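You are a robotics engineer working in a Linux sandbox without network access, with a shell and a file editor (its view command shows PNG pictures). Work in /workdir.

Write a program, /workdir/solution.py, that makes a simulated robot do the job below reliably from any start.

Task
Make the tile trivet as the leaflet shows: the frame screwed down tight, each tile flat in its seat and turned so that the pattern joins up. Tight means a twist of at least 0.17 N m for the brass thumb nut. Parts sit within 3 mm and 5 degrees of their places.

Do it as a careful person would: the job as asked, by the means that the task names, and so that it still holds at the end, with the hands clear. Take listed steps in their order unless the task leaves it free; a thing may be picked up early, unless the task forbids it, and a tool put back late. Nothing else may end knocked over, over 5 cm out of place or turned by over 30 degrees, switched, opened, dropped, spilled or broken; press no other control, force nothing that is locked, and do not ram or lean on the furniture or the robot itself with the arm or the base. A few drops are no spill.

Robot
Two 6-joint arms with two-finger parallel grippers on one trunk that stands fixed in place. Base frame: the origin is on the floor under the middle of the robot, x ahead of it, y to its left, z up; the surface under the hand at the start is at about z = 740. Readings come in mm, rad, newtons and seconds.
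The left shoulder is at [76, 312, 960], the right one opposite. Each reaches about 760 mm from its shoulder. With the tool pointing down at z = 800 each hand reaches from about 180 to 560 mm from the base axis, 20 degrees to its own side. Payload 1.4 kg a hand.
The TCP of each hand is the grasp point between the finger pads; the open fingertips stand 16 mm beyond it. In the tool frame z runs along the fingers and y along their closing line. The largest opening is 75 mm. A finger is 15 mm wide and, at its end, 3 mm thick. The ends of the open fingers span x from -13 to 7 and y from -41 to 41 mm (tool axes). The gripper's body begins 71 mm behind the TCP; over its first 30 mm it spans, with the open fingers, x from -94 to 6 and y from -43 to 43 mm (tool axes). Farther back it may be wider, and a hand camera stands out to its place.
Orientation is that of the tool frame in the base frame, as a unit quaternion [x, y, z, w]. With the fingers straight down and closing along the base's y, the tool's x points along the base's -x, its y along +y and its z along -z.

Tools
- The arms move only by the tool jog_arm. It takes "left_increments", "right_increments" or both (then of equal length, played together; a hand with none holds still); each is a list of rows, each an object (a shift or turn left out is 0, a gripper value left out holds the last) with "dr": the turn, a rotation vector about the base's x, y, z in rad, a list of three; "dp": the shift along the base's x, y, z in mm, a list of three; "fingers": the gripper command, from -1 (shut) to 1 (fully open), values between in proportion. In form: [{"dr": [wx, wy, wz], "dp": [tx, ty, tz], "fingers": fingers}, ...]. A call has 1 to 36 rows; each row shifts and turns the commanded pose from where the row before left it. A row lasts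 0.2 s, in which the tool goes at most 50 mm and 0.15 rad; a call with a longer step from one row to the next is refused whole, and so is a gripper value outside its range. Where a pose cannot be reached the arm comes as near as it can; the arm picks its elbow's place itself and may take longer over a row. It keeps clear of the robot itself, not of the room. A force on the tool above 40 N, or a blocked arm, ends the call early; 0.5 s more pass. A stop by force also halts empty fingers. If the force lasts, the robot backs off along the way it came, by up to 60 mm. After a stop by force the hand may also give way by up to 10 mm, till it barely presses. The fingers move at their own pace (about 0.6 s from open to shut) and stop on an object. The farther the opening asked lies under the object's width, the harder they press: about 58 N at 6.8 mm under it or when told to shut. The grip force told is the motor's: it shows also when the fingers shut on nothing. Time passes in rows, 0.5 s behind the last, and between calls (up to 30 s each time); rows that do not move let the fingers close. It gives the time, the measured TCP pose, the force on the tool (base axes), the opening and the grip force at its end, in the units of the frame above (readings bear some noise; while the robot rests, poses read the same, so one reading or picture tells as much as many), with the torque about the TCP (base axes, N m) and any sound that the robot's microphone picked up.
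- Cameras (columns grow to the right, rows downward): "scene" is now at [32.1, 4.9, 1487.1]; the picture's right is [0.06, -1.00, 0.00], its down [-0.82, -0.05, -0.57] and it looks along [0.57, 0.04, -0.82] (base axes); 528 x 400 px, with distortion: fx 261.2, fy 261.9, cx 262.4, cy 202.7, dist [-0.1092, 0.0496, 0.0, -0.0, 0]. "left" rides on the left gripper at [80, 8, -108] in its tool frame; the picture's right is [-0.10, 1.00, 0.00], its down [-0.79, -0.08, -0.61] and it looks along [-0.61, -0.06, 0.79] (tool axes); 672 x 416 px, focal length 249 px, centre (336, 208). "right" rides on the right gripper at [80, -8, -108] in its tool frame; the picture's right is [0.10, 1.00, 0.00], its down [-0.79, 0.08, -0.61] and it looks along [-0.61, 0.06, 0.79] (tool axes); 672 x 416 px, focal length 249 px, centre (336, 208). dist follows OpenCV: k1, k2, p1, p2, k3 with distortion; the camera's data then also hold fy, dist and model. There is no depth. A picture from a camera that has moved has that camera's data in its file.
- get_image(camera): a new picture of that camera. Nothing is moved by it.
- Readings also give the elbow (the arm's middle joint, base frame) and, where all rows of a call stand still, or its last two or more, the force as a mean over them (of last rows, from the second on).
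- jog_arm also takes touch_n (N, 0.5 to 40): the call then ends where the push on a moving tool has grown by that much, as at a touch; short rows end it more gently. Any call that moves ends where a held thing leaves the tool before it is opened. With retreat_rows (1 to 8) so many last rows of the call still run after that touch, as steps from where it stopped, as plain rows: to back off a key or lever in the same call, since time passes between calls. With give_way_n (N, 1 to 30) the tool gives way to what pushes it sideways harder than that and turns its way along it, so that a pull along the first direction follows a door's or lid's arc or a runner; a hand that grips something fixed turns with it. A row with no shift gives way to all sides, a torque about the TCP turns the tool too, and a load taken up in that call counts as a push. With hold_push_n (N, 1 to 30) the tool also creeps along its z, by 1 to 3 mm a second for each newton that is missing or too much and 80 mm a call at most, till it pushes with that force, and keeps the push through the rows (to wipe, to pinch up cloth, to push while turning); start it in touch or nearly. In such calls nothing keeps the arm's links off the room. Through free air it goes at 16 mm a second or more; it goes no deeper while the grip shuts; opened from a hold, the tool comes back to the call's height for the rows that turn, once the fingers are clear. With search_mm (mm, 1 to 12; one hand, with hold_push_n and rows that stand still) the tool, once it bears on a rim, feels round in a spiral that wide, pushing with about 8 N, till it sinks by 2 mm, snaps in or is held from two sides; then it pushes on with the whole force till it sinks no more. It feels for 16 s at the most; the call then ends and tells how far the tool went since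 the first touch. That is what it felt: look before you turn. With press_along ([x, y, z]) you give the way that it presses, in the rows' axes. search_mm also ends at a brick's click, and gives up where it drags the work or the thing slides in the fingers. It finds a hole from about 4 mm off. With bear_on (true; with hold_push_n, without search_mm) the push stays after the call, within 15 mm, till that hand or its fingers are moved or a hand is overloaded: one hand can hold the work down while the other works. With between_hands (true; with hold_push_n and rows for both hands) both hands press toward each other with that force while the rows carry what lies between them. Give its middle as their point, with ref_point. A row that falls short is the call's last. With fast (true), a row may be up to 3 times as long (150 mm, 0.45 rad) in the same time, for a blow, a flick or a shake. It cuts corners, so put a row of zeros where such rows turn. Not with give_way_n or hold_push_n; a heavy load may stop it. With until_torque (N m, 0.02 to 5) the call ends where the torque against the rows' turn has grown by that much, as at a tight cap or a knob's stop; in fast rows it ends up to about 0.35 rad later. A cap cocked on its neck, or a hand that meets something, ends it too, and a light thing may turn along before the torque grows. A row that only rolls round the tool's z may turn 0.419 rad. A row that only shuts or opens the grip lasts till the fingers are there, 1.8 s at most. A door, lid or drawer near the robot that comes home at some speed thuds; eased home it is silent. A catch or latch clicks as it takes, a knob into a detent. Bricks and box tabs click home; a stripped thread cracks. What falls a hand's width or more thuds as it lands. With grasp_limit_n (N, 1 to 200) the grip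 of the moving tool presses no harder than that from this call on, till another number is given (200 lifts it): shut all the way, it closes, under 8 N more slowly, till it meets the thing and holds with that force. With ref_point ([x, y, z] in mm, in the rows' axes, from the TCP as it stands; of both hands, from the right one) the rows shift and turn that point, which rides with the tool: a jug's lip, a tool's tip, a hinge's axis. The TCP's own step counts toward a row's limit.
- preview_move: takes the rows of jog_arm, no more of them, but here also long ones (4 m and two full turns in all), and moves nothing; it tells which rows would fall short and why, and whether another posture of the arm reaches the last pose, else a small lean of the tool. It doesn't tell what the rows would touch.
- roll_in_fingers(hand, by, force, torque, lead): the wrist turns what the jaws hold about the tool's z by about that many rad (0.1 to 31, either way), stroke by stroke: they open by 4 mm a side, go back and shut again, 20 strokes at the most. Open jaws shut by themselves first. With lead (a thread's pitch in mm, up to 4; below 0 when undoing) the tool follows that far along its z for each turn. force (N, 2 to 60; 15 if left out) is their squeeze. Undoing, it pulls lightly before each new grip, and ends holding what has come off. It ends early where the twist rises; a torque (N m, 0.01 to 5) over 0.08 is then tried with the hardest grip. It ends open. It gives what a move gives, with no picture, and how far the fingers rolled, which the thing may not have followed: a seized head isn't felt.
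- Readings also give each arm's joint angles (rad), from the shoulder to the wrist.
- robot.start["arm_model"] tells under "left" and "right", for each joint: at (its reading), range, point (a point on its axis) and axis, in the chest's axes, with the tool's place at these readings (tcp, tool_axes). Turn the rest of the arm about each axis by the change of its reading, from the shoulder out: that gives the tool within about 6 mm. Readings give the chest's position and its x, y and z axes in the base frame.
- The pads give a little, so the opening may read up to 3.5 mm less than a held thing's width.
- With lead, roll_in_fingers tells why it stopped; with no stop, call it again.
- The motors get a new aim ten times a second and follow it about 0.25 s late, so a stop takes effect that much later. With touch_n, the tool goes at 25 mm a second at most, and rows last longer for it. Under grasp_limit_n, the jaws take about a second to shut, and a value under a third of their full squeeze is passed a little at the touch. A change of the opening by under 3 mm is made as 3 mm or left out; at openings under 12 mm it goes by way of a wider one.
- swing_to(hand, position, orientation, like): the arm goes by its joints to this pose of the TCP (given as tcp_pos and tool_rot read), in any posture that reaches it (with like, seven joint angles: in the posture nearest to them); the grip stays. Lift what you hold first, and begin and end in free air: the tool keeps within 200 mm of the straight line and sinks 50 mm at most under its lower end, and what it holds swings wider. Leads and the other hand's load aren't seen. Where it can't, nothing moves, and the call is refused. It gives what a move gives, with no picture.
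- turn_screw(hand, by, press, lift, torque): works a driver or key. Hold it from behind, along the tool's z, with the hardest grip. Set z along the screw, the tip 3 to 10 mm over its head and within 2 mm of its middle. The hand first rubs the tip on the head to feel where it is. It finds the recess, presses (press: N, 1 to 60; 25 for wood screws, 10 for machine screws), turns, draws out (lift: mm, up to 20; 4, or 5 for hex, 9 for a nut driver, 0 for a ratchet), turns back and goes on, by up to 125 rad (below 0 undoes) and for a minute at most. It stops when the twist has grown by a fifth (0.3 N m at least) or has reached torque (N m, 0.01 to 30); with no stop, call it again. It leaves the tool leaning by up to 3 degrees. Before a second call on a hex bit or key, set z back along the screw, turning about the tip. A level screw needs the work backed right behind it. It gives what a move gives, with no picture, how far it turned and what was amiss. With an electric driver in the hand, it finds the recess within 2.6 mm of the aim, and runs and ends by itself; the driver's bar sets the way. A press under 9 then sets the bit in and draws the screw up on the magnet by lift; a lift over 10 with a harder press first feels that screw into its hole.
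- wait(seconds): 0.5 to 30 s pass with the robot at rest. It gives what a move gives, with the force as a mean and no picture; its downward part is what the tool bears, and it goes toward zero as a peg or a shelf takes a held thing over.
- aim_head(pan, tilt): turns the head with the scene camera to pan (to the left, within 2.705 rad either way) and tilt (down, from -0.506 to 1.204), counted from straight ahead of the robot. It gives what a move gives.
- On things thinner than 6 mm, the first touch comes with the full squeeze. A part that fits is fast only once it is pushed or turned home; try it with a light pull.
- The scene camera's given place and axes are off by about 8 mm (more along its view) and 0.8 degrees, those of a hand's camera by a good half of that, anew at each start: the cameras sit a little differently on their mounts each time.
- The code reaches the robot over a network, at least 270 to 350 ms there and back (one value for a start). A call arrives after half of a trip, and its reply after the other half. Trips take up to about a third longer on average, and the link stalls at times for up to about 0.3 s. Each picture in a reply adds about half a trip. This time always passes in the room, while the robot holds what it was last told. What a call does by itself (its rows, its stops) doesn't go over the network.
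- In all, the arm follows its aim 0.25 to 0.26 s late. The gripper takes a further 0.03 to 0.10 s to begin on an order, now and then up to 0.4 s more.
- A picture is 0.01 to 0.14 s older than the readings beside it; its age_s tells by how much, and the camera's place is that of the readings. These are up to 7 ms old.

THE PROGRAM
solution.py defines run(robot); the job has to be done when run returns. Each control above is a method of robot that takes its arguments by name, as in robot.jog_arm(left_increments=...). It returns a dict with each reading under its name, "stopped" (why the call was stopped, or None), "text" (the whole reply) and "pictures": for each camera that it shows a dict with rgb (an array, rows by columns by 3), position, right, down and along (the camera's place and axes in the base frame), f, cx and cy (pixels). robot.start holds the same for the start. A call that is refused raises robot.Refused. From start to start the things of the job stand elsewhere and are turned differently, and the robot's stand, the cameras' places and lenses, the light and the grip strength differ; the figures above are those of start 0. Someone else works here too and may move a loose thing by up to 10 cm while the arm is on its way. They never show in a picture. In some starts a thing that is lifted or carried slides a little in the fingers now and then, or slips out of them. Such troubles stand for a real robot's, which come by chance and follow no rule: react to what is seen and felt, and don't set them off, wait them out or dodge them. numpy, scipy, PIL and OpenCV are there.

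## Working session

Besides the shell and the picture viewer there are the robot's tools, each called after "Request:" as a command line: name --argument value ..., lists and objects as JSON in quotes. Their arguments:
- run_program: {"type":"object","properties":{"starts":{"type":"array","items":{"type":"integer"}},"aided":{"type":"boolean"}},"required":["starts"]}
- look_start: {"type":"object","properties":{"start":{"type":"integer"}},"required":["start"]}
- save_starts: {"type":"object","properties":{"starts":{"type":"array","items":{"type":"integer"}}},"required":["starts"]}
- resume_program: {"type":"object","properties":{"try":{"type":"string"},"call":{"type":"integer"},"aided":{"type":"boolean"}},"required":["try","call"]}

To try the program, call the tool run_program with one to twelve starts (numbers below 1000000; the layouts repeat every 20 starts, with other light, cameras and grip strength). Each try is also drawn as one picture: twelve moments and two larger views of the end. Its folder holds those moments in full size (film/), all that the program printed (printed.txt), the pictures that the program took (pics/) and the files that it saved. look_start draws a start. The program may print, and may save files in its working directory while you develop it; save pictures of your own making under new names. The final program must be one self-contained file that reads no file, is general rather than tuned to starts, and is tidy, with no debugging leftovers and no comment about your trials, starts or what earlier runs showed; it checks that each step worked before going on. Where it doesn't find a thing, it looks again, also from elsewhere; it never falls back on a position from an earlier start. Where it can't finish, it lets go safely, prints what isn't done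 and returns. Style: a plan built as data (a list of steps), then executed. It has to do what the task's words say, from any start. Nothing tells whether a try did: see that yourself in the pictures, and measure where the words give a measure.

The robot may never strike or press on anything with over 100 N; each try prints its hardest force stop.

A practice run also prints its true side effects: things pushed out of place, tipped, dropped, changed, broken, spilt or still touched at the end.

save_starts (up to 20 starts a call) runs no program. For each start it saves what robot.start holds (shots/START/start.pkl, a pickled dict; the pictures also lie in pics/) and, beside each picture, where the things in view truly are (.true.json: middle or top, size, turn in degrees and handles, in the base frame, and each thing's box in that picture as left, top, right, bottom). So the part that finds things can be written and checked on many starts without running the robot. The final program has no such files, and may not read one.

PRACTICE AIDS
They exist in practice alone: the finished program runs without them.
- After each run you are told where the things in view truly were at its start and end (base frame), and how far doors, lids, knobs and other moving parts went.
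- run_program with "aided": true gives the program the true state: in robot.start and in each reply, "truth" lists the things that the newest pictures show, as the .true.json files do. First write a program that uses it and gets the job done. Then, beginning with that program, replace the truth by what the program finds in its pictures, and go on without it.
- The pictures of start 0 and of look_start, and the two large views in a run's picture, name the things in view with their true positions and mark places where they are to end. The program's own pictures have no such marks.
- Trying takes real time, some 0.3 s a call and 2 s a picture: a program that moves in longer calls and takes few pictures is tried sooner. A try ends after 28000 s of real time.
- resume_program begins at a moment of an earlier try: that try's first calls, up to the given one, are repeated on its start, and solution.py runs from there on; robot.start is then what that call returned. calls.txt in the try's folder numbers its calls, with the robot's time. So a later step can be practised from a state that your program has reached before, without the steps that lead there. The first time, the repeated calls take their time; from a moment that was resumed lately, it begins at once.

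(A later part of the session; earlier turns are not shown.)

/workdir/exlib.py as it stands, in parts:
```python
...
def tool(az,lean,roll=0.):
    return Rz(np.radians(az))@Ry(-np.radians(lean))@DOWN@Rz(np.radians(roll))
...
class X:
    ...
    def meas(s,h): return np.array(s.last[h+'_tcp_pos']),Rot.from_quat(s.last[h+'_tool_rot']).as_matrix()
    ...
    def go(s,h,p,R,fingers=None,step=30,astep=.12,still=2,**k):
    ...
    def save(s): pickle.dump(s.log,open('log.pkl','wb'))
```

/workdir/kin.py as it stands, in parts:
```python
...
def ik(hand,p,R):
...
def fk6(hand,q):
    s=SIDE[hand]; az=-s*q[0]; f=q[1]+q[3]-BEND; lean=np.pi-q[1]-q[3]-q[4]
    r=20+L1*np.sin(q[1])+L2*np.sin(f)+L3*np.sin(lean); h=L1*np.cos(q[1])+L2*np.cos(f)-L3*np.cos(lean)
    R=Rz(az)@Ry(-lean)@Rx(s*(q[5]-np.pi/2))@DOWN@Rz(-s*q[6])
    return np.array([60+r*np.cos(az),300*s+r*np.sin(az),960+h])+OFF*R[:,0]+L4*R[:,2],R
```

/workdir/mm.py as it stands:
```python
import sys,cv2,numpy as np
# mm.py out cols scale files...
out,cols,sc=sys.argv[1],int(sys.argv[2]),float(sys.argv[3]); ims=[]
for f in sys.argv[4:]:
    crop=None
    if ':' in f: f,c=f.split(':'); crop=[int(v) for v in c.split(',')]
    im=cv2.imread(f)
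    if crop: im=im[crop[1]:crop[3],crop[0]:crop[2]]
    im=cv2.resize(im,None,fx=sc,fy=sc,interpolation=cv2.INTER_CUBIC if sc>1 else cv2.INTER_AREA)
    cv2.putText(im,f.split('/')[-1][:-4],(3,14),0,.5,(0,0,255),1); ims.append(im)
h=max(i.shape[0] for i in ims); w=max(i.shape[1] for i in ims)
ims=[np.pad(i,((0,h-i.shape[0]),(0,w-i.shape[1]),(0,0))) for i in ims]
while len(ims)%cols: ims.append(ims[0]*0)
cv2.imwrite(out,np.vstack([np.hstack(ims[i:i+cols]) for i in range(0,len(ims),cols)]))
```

```bash
cd /workdir; cat > t.py <<'E'
import pickle
from kin import *
np.set_printoptions(precision=0,suppress=True,linewidth=150)
rec=pickle.load(open('runs/004_start0/rec.pkl','rb'))
n=len(rec)//2
J=[0,1,3,4,5,6]
for i in range(n):
    if i<70 and i%2: continue
    s=''
    for k in (0,n):
        h,q,o,pic=rec[k+i]; q0=rec[k][1]
        s+=' '.join('%4.0f'%v for v in (q-q0)[J]*1000)[:(30 if i>68 else 4)]+' |'+' '.join('%4.0f'%v for v in (np.array(o[h+'_joint angles'])-q0)[J]*1000)+' || '
    print(i,s)
print(rec[0][1]*1000,rec[n][1]*1000)
E
python3 t.py
```

```text
0    0 |   8  -38   12   12   -9   11 ||    0 |   8  -20  -12   25  -12   11 || 
2    9 |  12  -38   12   12   -9   13 ||    9 |  10  -18   -1   24   -9   11 || 
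4   17 |  15  -38   17   12    4   13 ||   17 |  13  -18   20   24   -3   13 || 
6   26 |  22  -38   17   12   14   15 ||   26 |  15  -18   34   24    5   15 || 
8   35 |  29  -38   22   17   18   17 ||   35 |  25  -18   34   25   12   20 || 
10   44 |  38  -40   34   24   26   29 ||   44 |  32  -18   34   27   23   32 || 
12   52 |  47  -40   43   26   31   34 ||   52 |  45  -18   44   31   37   41 || 
14   61 |  55  -41   59   33   42   45 ||   61 |  53  -27   60   32   44   52 || 
16   52 |  54  -41   57   37   42   45 ||   52 |  52  -29   63   32   44   52 || 
18   44 |  50  -40   57   37   42   45 ||   44 |  46  -31   55   31   42   50 || 
20   35 |  43  -40   47   37   40   43 ||   35 |  46  -31   49   29   42   50 || 
22   26 |  36  -38   38   37   38   39 ||   26 |  34  -31   37   27   40   39 || 
24   17 |  26  -38   26   37   35   34 ||   17 |  25  -31   23   25   38   31 || 
26    9 |  17  -36   20   35   30   24 ||    9 |  17  -31   15   24   30   20 || 
28    0 |   8  -29   15   30   23   20 ||    0 |   6  -25    8   22   17   10 || 
30   -9 |   1  -14   -6   26   12    8 ||   -9 |   1  -17   -1   15   11    3 || 
32  -17 |  -7  -10   -9   16    4   -4 ||  -17 |  -9   -6   -6    6    2   -6 || 
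34  -26 | -18   -7  -11    2   -5  -11 ||  -26 | -16    1  -17   -6   -3  -15 || 
36  -35 | -27    7  -25  -11  -14  -16 ||  -35 | -27    6  -20  -11  -12  -25 || 
38  -44 | -32   16  -35  -11  -19  -30 ||  -44 | -36   20  -43  -15  -23  -34 || 
40  -35 | -32   16  -35  -12  -19  -30 ||  -35 | -36   22  -46  -15  -23  -34 || 
42  -26 | -27   16  -35  -12  -17  -30 ||  -26 | -30   24  -20  -16  -21  -32 || 
44  -17 | -25   16  -25  -12  -17  -29 ||  -17 | -27   24  -22  -15  -19  -27 || 
46   -9 | -14   14  -23  -12  -16  -25 ||   -9 | -16   24  -22  -15  -19  -25 || 
48    0 |  -6   14   -9  -12  -14  -16 ||    0 |  -9   24  -19  -13  -17  -16 || 
50    9 |   3   13    3  -12   -9   -9 ||    9 |  -2   22    9  -11  -10   -4 || 
52   17 |  12   11   17   -7   -2    3 ||   17 |   6   22    8   -8   -3    5 || 
54   26 |  21    7   26   -4   11   11 ||   26 |  15   11   22    8    7   11 || 
56   35 |  29    6   26   10   18   15 ||   35 |  25    8   22   13   16   22 || 
58   44 |  36   -7   34   23   26   27 ||   44 |  32   -8   39   20   21   25 || 
60   35 |  36   -7   34   24   26   27 ||   35 |  32  -10   41   20   23   25 || 
62   26 |  33   -5   33   24   24   27 ||   26 |  27  -11   36   19   21   24 || 
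64   17 |  26   -5   33   23   23   25 ||   17 |  25  -11   27   17   19   24 || 
66    9 |  19   -5   19   23   23   22 ||    9 |  17  -11   29   15   17   20 || 
68    0 |  12   -5   19   23   21   17 ||    0 |  10  -11   13   15   17   11 || 
70    0    0    0    0    0    0 |   3   -5   17   14   14   15 ||    0    0    0    0    0    0 |   3  -11    6   13   17   11 || 
71  -70    0    0    0    0    0 | -67   -3   13   16   14   13 ||  -70    0    0    0    0    0 | -69  -13    6   12   14   10 || 
72    0    0    0    0    0    0 |   1   -3    5   14   14   13 ||    0    0    0    0    0    0 |  -4  -11    4   12   14   11 || 
73    0  -49    0    0    0    0 |   1   -7    3   14   12   13 ||    0  -49    0    0    0    0 |  -4  -13   -5   15   12    8 || 
74    0    0    0    0    0    0 |   3   -5    3   14   14   13 ||    0    0    0    0    0    0 |  -4  -11   -5   13   12    8 || 
75    0   49    0    0    0    0 |   3   13    5   14   12   13 ||    0   49    0    0    0    0 |  -2   18   -1   12   12   10 || 
76    0    0    0    0    0    0 |   3   13    3   14   12   13 ||    0    0    0    0    0    0 |  -4   18  -13   13   12    8 || 
77    0    0   49    0    0    0 |   3   11   43   14   12   11 ||    0    0   49    0    0    0 |  -4   20   37   15   12    8 || 
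78    0    0    0    0    0    0 |   3   11   12   14   12   13 ||    0    0    0    0    0    0 |  -2   18   16   13   12    8 || 
79    0    0  -49    0    0    0 |   3   11  -39   14   12   13 ||    0    0  -49    0    0    0 |  -4   15  -33   10   12    8 || 
80    0    0    0    0    0    0 |   3   11  -20   12   12   11 ||    0    0    0    0    0    0 |  -2   18   -6   13   12    8 || 
81    0    0    0   70    0    0 |   3   11  -16   56   12   11 ||    0    0    0   70    0    0 |  -4   17   -5   41   12    8 || 
82    0    0    0    0    0    0 |   3   11  -16   40   12   13 ||    0    0    0    0    0    0 |  -4   17   -1   32   12    8 || 
83    0    0    0  -70    0    0 |   3   11  -14  -42   12   13 ||    0    0    0  -70    0    0 |  -4   17   -5  -39   12    8 || 
84    0    0    0    0    0    0 |   3   11   -8  -25   12   11 ||    0    0    0    0    0    0 |  -4   17   -5  -30   12    8 || 
85    0    0    0    0   70    0 |   3    9   -6  -21   52   11 ||    0    0    0    0   70    0 |  -2   17   -3  -13   49    8 || 
86    0    0    0    0    0    0 |   1    9    1  -21   19   11 ||    0    0    0    0    0    0 |  -2   17    1  -11   21    8 || 
87    0    0    0    0  -70    0 |   1    9    1  -19  -47   11 ||    0    0    0    0  -70    0 |  -2   15    2  -13  -49    6 || 
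88    0    0    0    0    0    0 |  -0    9    3  -19  -21   11 ||    0    0    0    0    0    0 |  -2   15    2  -13  -21    8 || 
89    0    0    0    0    0   70 |   1    9    3  -19  -17   52 ||    0    0    0    0    0   70 |  -2   15    2  -13  -16   53 || 
90    0    0    0    0    0    0 |   1    9    3  -18  -16   15 ||    0    0    0    0    0    0 |  -4   15    2  -13  -16   15 || 
91    0    0    0    0    0  -70 |   1    9    1  -12  -16  -51 ||    0    0    0    0    0  -70 |  -2   15    1   -9  -16  -55 || 
92    0    0    0    0    0    0 |   1    9    1  -12  -14  -20 ||    0    0    0    0    0    0 |  -2   15    1   -9  -16  -20 || 
[ 428.  949.    0.  943.  988. 1569.   -8.] [ 554.  980.    0.  886. 1102. 1576.  554.]
```

```bash
cd /workdir
ls -la --time-style=full-iso runs/004_start0 | head -12; P=runs/003_start0/pics; python3 mm.py v/a.png 3 4 $P/024_left.png:210,80,340,180 $P/022_left.png:60,10,190,110 $P/022_left.png:240,20,370,120 $P/039_right.png:295,60,425,160 $P/039_right.png:480,140,610,240 $P/037_right.png:10,190,140,290 $P/037_right.png:160,70,290,170 $P/044_right.png:270,100,400,200 $P/020_left.png:130,70,260,170
```

```text
total 70544
drwxr-xr-x 4 agent agent     4096 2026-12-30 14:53:25.285492375 +0000 .
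drwxr-xr-x 5 agent agent     4096 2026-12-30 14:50:17.909484471 +0000 ..
-rw-r--r-- 1 agent agent     5432 1970-01-01 00:00:00.000000000 +0000 calls.txt
drwxr-xr-x 2 agent agent     4096 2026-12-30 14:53:25.261492374 +0000 film
-rw-r--r-- 1 agent agent  1315430 1970-01-01 00:00:00.000000000 +0000 film.png
drwxr-xr-x 2 agent agent     4096 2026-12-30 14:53:14.491047081 +0000 pics
-rw-r--r-- 1 agent agent    25952 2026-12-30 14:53:16.962682809 +0000 printed.txt
-rw-r--r-- 1 agent agent 70854514 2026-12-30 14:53:17.049492027 +0000 rec.pkl
-rw-r--r-- 1 agent agent     3814 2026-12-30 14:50:17.917943396 +0000 solution.py
```

View /workdir/v/a.png

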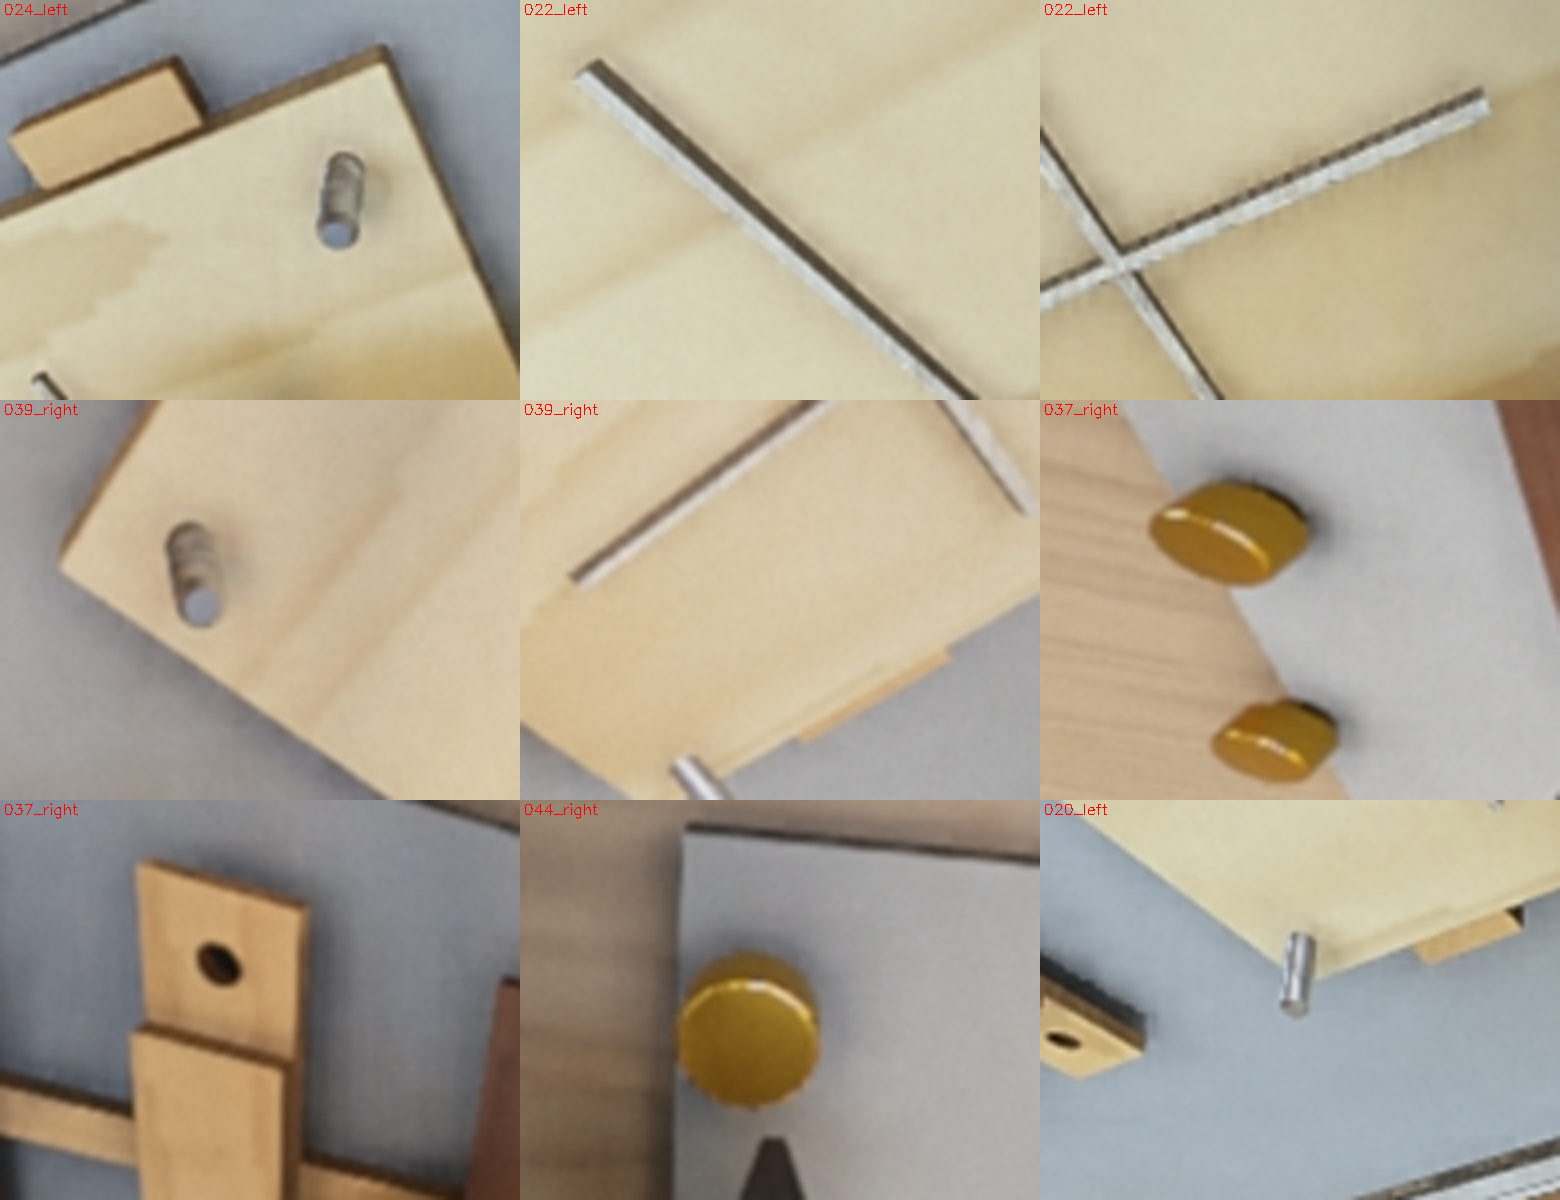

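```bash
cd /workdir; cat >> exlib.py <<'E'
CAM=np.array([80,8,-108.])
def settle(x,h,p,R,n=3,**k):
    """crude closed loop on the readings"""
    p=np.array(p,float); qg=ik(h,p,R)[0]
    x.go(h,p+[0,0,20],R,**k); q=ik(h,p+[0,0,20],R)[0]
    W=np.array([8,30,0,10,26,19,15])*1e-3
    for i in range(n):
        e=qg-np.array(x.last[h+'_joint angles'])
        q=qg+W*np.clip(e/0.005,-1,1)*.9
        x.go(h,*fk6(h,q),still=0,step=8)
    print('   settled',x.meas(h)[0]-p)
E
cat > ex3.py <<'E'
def run(robot):
    x=X(robot)
    def look(h,p,R):
        settle(x,h,p,R,2); x.pic(h)
    x.go('left',[400,300,880],tool(0,10))
    look('left',[530,303,795],tool(0,15))
    look('left',[515,392,795],tool(0,15))
    look('left',[490,190,795],tool(-10,15))
    look('left',[520,185,800],tool(-10,35))
    look('left',[500,110,805],tool(-20,35))
    look('left',[560,60,805],tool(-20,35))
    look('left',[500,80,805],tool(-60,30))
    look('left',[520,70,830],tool(-25,20))
    look('left',[520,70,900],tool(-25,15))
    look('left',[560,50,950],tool(-25,30))
    x.go('left',[300,400,900],tool(0,0))
    x.go('right',[400,-400,880],tool(0,10))
    look('right',[480,-407,795],tool(0,35))
    look('right',[480,-200,805],tool(0,35))
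    look('right',[470,-170,805],tool(40,35))
    look('right',[490,-170,805],tool(0,10))
    look('right',[500,-40,805],tool(30,35))
    look('right',[500,-60,900],tool(30,15))
    look('right',[520,-200,950],tool(10,20))
    x.go('right',[300,-400,900],tool(0,0))
    x.pic('scene')
    x.save()
E
cat kin.py exlib.py ex3.py > solution.py
```

```text
(no output)
```

Request:
run_program --starts '[20]' --aided true

```text
start 20: the program ran to its end; ended at 106 s after 73 calls; force stops 0; side effects: none; picture: runs/005_start20/film.png
truly, at the start (base frame, mm): light frame rail middle [533.0, -143.0, 760.0], turned 0.0 degrees; light frame rail middle [533.0, -255.0, 760.0], turned 0.0 degrees; dark frame rail middle [533.0, -199.0, 760.0], turned 0.0 degrees; dark frame rail middle [533.0, -311.0, 760.0], turned 0.0 degrees; middle tile middle [466.0, 195.0, 754.0], turned 91.0 degrees; edge tile middle [364.0, 341.0, 746.0], turned -4.0 degrees; edge tile middle [505.0, 303.0, 754.0], turned -95.0 degrees; edge tile middle [530.0, 208.0, 754.0], turned -178.0 degrees; edge tile middle [631.0, 179.0, 754.0], turned -75.0 degrees; corner tile middle [528.0, 480.0, 752.0], turned -139.0 degrees; corner tile middle [490.0, 392.0, 754.0], turned -80.0 degrees; corner tile middle [691.0, 287.0, 754.0], turned 180.0 degrees; corner tile middle [574.0, 368.0, 754.0], turned -9.0 degrees; brass thumb nut middle [441.0, -407.0, 756.0], turned -55.0 degrees; brass thumb nut middle [512.0, -416.0, 756.0], turned 59.0 degrees; brass thumb nut middle [590.0, -398.0, 756.0], turned 38.0 degrees
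truly, at the end (base frame, mm): light frame rail middle [533.0, -143.0, 760.0], turned 0.0 degrees; light frame rail middle [533.0, -255.0, 760.0], turned 0.0 degrees; dark frame rail middle [533.0, -199.0, 760.0], turned 0.0 degrees; dark frame rail middle [533.0, -311.0, 760.0], turned 0.0 degrees; middle tile middle [466.0, 195.0, 754.0], turned 91.0 degrees; edge tile middle [364.0, 341.0, 746.0], turned -4.0 degrees; edge tile middle [505.0, 303.0, 754.0], turned -95.0 degrees; edge tile middle [549.0, 167.0, 754.0], turned -177.0 degrees; edge tile middle [631.0, 179.0, 754.0], turned -75.0 degrees; corner tile middle [528.0, 480.0, 752.0], turned -139.0 degrees; corner tile middle [490.0, 392.0, 754.0], turned -80.0 degrees; corner tile middle [691.0, 287.0, 754.0], turned 180.0 degrees; corner tile middle [574.0, 368.0, 754.0], turned -9.0 degrees; brass thumb nut middle [441.0, -407.0, 756.0], turned -55.0 degrees; brass thumb nut middle [512.0, -416.0, 756.0], turned 59.0 degrees; brass thumb nut middle [590.0, -398.0, 756.0], turned 38.0 degrees
74.0 cmd [ 487.43 -199.87  817.44] err [ -6.33   0.37 -11.94] [0.08 2.56 0.38] F [3.1, -0.2, -1.1] [0.01, 0.05, 0.02] slack 197 None []
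   settled [1.1 0.5 0.5]
right 76.9 cmd [ 470. -170.  825.] err [ -4.5  -0.1 -12.5] [-1.    1.08 -0.85] F [-0.9, -0.2, -2.3] [-0.02, -0.1, -0.05] slack 187 None []
right 78.5 cmd [ 467.87 -171.35  793.99] err [0.93 1.25 8.71] [-0.6   0.15 -1.02] F [0.3, 0.6, 1.5] [-0.05, 0.07, -0.06] slack 194 None []
right 80.0 cmd [ 475.57 -168.16  816.18] err [ -4.97  -0.94 -11.38] [-1.12  2.38 -0.67] F [3.8, 0.6, -1.7] [-0.07, 0.09, -0.03] slack 194 None []
   settled [ 0.6  0.9 -0.2]
right 83.3 cmd [ 490. -170.  825.] err [2.6 1.4 7.8] [ 1.33 -1.36  0.58] F [-5.0, -1.3, -0.6] [0.05, -0.05, 0.06] slack 72 None []
right 85.2 cmd [ 488.53 -170.42  791.22] err [ 3.27  0.72 14.98] [ 1.47 -0.4   0.55] F [-0.3, -0.4, 1.5] [0.05, 0.08, 0.01] slack 78 None []
right 86.6 cmd [ 495.77 -168.68  811.8 ] err [-3.17 -1.92 -5.5 ] [0.44 1.76 0.01] F [3.1, 0.1, 0.5] [0.01, 0.09, 0.02] slack 78 None []
   settled [ 2.6 -0.6  1.3]
right 89.5 cmd [500. -40. 825.] err [ -5.6  -6.6 -16.6] [-1.92  2.64 -1.59] F [3.1, 2.5, -0.3] [-0.07, 0.04, -0.08] slack 117 None []
right 91.0 cmd [499.81 -36.61 803.21] err [ 1.39 -4.09  2.89] [-0.9   0.52 -1.69] F [2.9, 0.7, -0.1] [-0.04, 0.06, -0.02] slack 123 None []
right 92.0 cmd [501.21 -35.72 808.54] err [ 0.29 -4.28 -2.24] [-1.06  0.82 -1.25] F [2.5, 1.4, -0.2] [-0.11, 0.06, -0.05] slack 123 None []
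   settled [1.5 0.  1.3]
right 94.5 cmd [500. -60. 920.] err [3.  9.5 9. ] [ 0.72 -2.06 -0.18] F [-5.4, -2.9, -1.7] [0.03, -0.05, -0.01] slack 12 None []
right 95.8 cmd [505.26 -58.72 911.18] err [ -9.46  -1.28 -21.38] [-3.16  3.54 -0.77] F [6.6, 2.7, 0.3] [-0.09, 0.02, -0.02] slack 20 None []
right 96.8 cmd [505.14 -58.52 911.18] err [ -4.34   0.52 -16.68] [-2.08  2.15 -0.71] F [5.7, 4.6, 1.9] [-0.07, 0.03, -0.07] slack 20 None []
   settled [ 0.8  2.  -5.5]
right 99.7 cmd [ 520. -200.  970.] err [  3.8   3.4 -15.3] [0.25 1.4  1.14] F [1.1, 0.2, 0.0] [0.07, -0.03, 0.03] slack 36 None []
right 100.9 cmd [ 524.28 -201.78  960.65] err [ -4.68   3.38 -14.45] [0.2  3.65 1.29] F [5.7, 1.8, 1.7] [0.0, 0.09, 0.07] slack 47 None []
right 102.0 cmd [ 524.36 -202.32  960.65] err [ -2.56   3.72 -14.55] [0.52 2.86 0.64] F [2.4, 1.0, 0.2] [0.03, 0.03, 0.03] slack 47 None []
   settled [ 1.8  1.4 -3.9]
right 105.8 cmd [ 300. -400.  900.] err [ 1.3  1.2 -3.9] [ 0.46  1.38 -0.46] F [3.2, -0.8, -0.9] [0.01, 0.06, -0.06] slack 182 None []
```

```bash
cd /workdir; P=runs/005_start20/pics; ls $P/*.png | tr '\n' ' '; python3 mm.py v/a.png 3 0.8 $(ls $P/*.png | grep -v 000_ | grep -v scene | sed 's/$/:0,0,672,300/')
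```

```text
runs/005_start20/pics/000_left.png runs/005_start20/pics/000_right.png runs/005_start20/pics/000_scene.png runs/005_start20/pics/006_left.png runs/005_start20/pics/011_left.png runs/005_start20/pics/016_left.png runs/005_start20/pics/021_left.png runs/005_start20/pics/026_left.png runs/005_start20/pics/031_left.png runs/005_start20/pics/036_left.png runs/005_start20/pics/041_left.png runs/005_start20/pics/046_left.png runs/005_start20/pics/051_left.png runs/005_start20/pics/059_right.png runs/005_start20/pics/064_right.png runs/005_start20/pics/069_right.png runs/005_start20/pics/074_right.png runs/005_start20/pics/079_right.png runs/005_start20/pics/084_right.png runs/005_start20/pics/089_right.png runs/005_start20/pics/091_scene.png 
```

View /workdir/v/a.png

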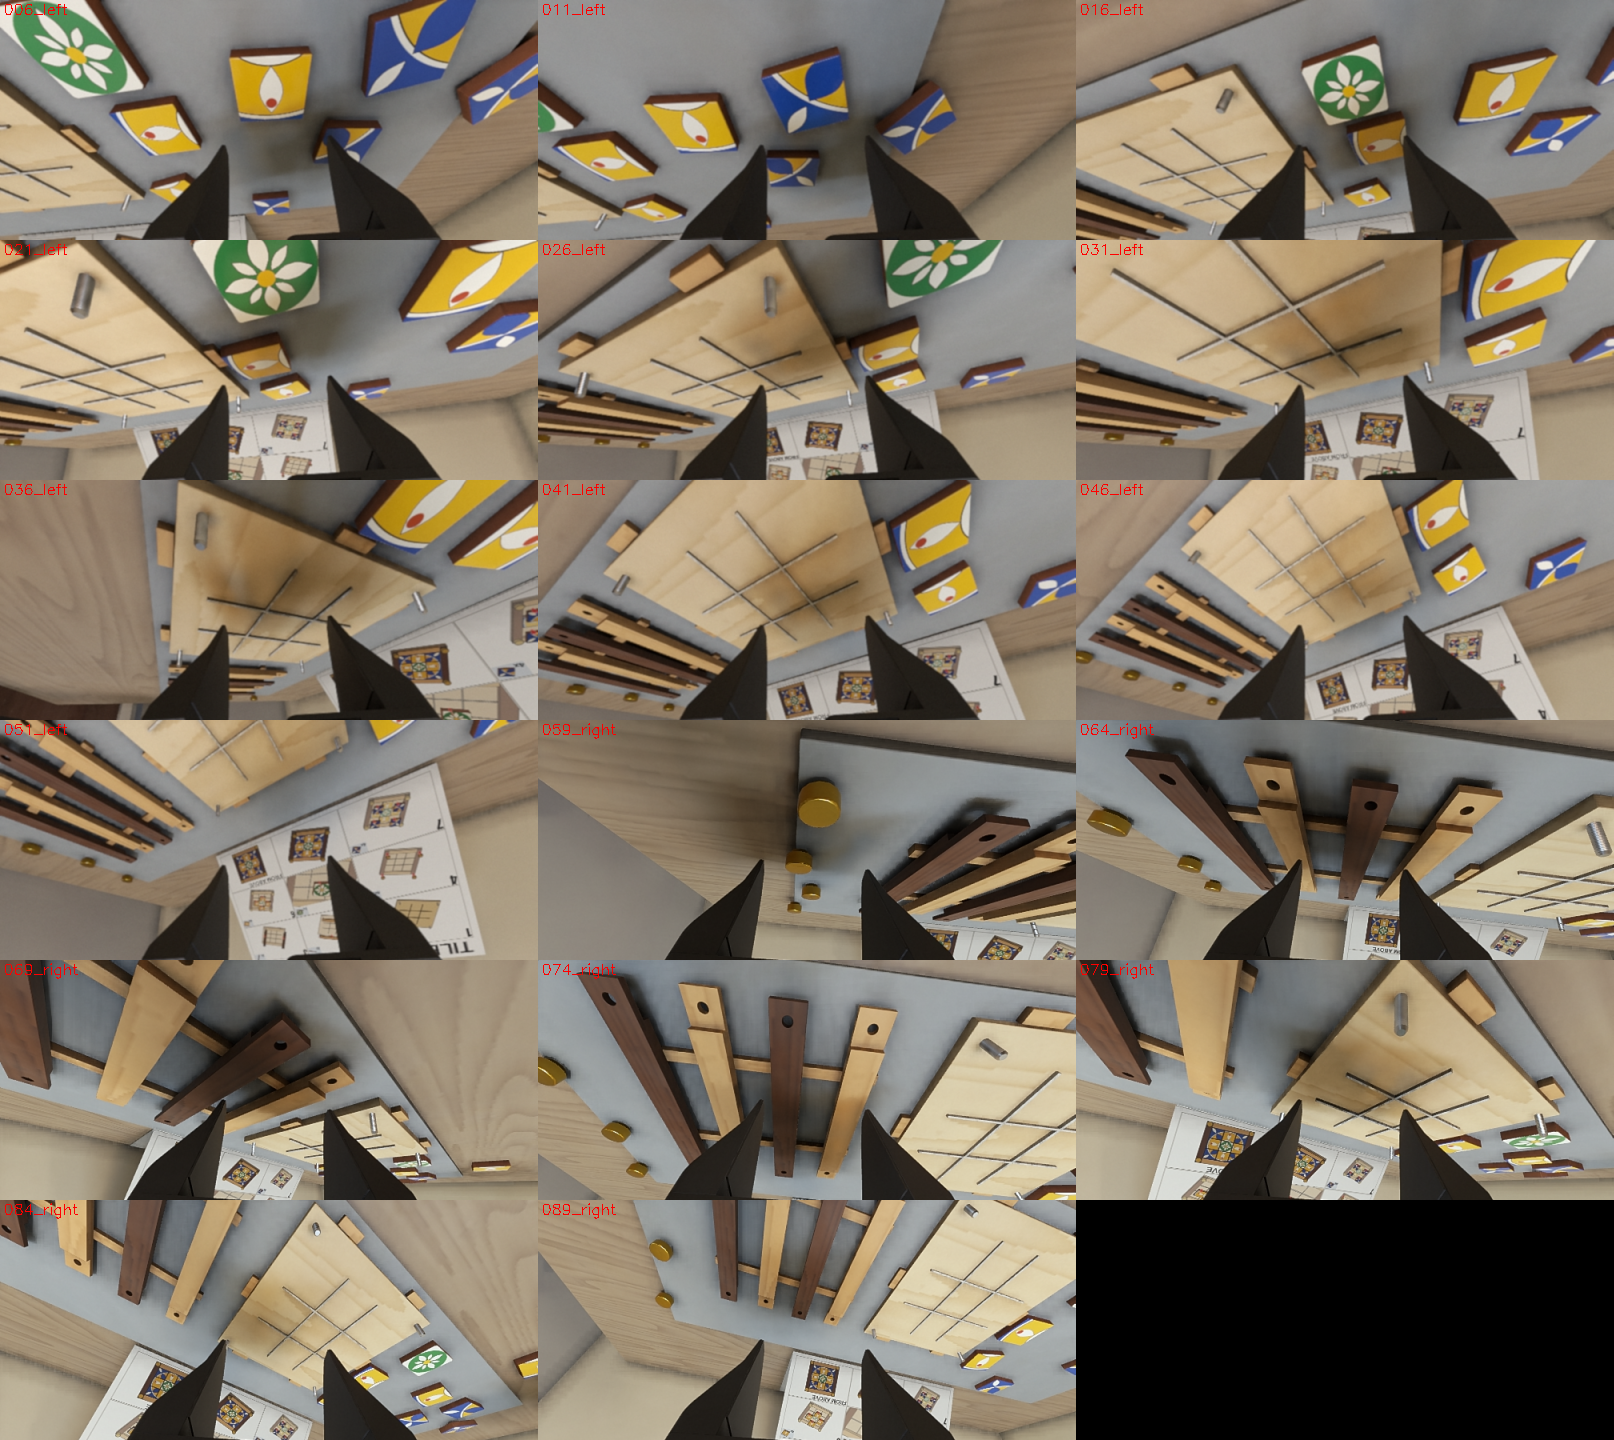

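```bash
cd /workdir; cat > t.py <<'E'
import cv2,numpy as np
P='runs/003_start0/pics/'
out=[]
for f,c in [('024_left',[(384,88),(476,52),(477,136),(400,159)]),('029_left',[(248,114),(326,114),(324,173),(254,174)]),('029_left',[(383,72),(452,66),(449,136),(383,153)])]:
    im=cv2.imread(P+f+'.png'); H=cv2.getPerspectiveTransform(np.float32(c),np.float32([(60,60),(460,60),(460,460),(60,460)]))
    w=cv2.warpPerspective(im,H,(520,520),flags=cv2.INTER_CUBIC)
    for k in range(60,461,40):
        for j in range(60,461,40): cv2.circle(w,(k,j),1,(255,0,255),-1)
    out.append(w)
cv2.imwrite('v/a.png',np.hstack(out))
E
python3 t.py;  P=runs/005_start20/pics; python3 mm.py v/b.png 4 4 $P/059_right.png:305,60,405,150 $P/064_right.png:0,85,100,175 $P/079_right.png:355,20,455,110 $P/064_right.png:200,35,300,125
```

```text
(no output)
```

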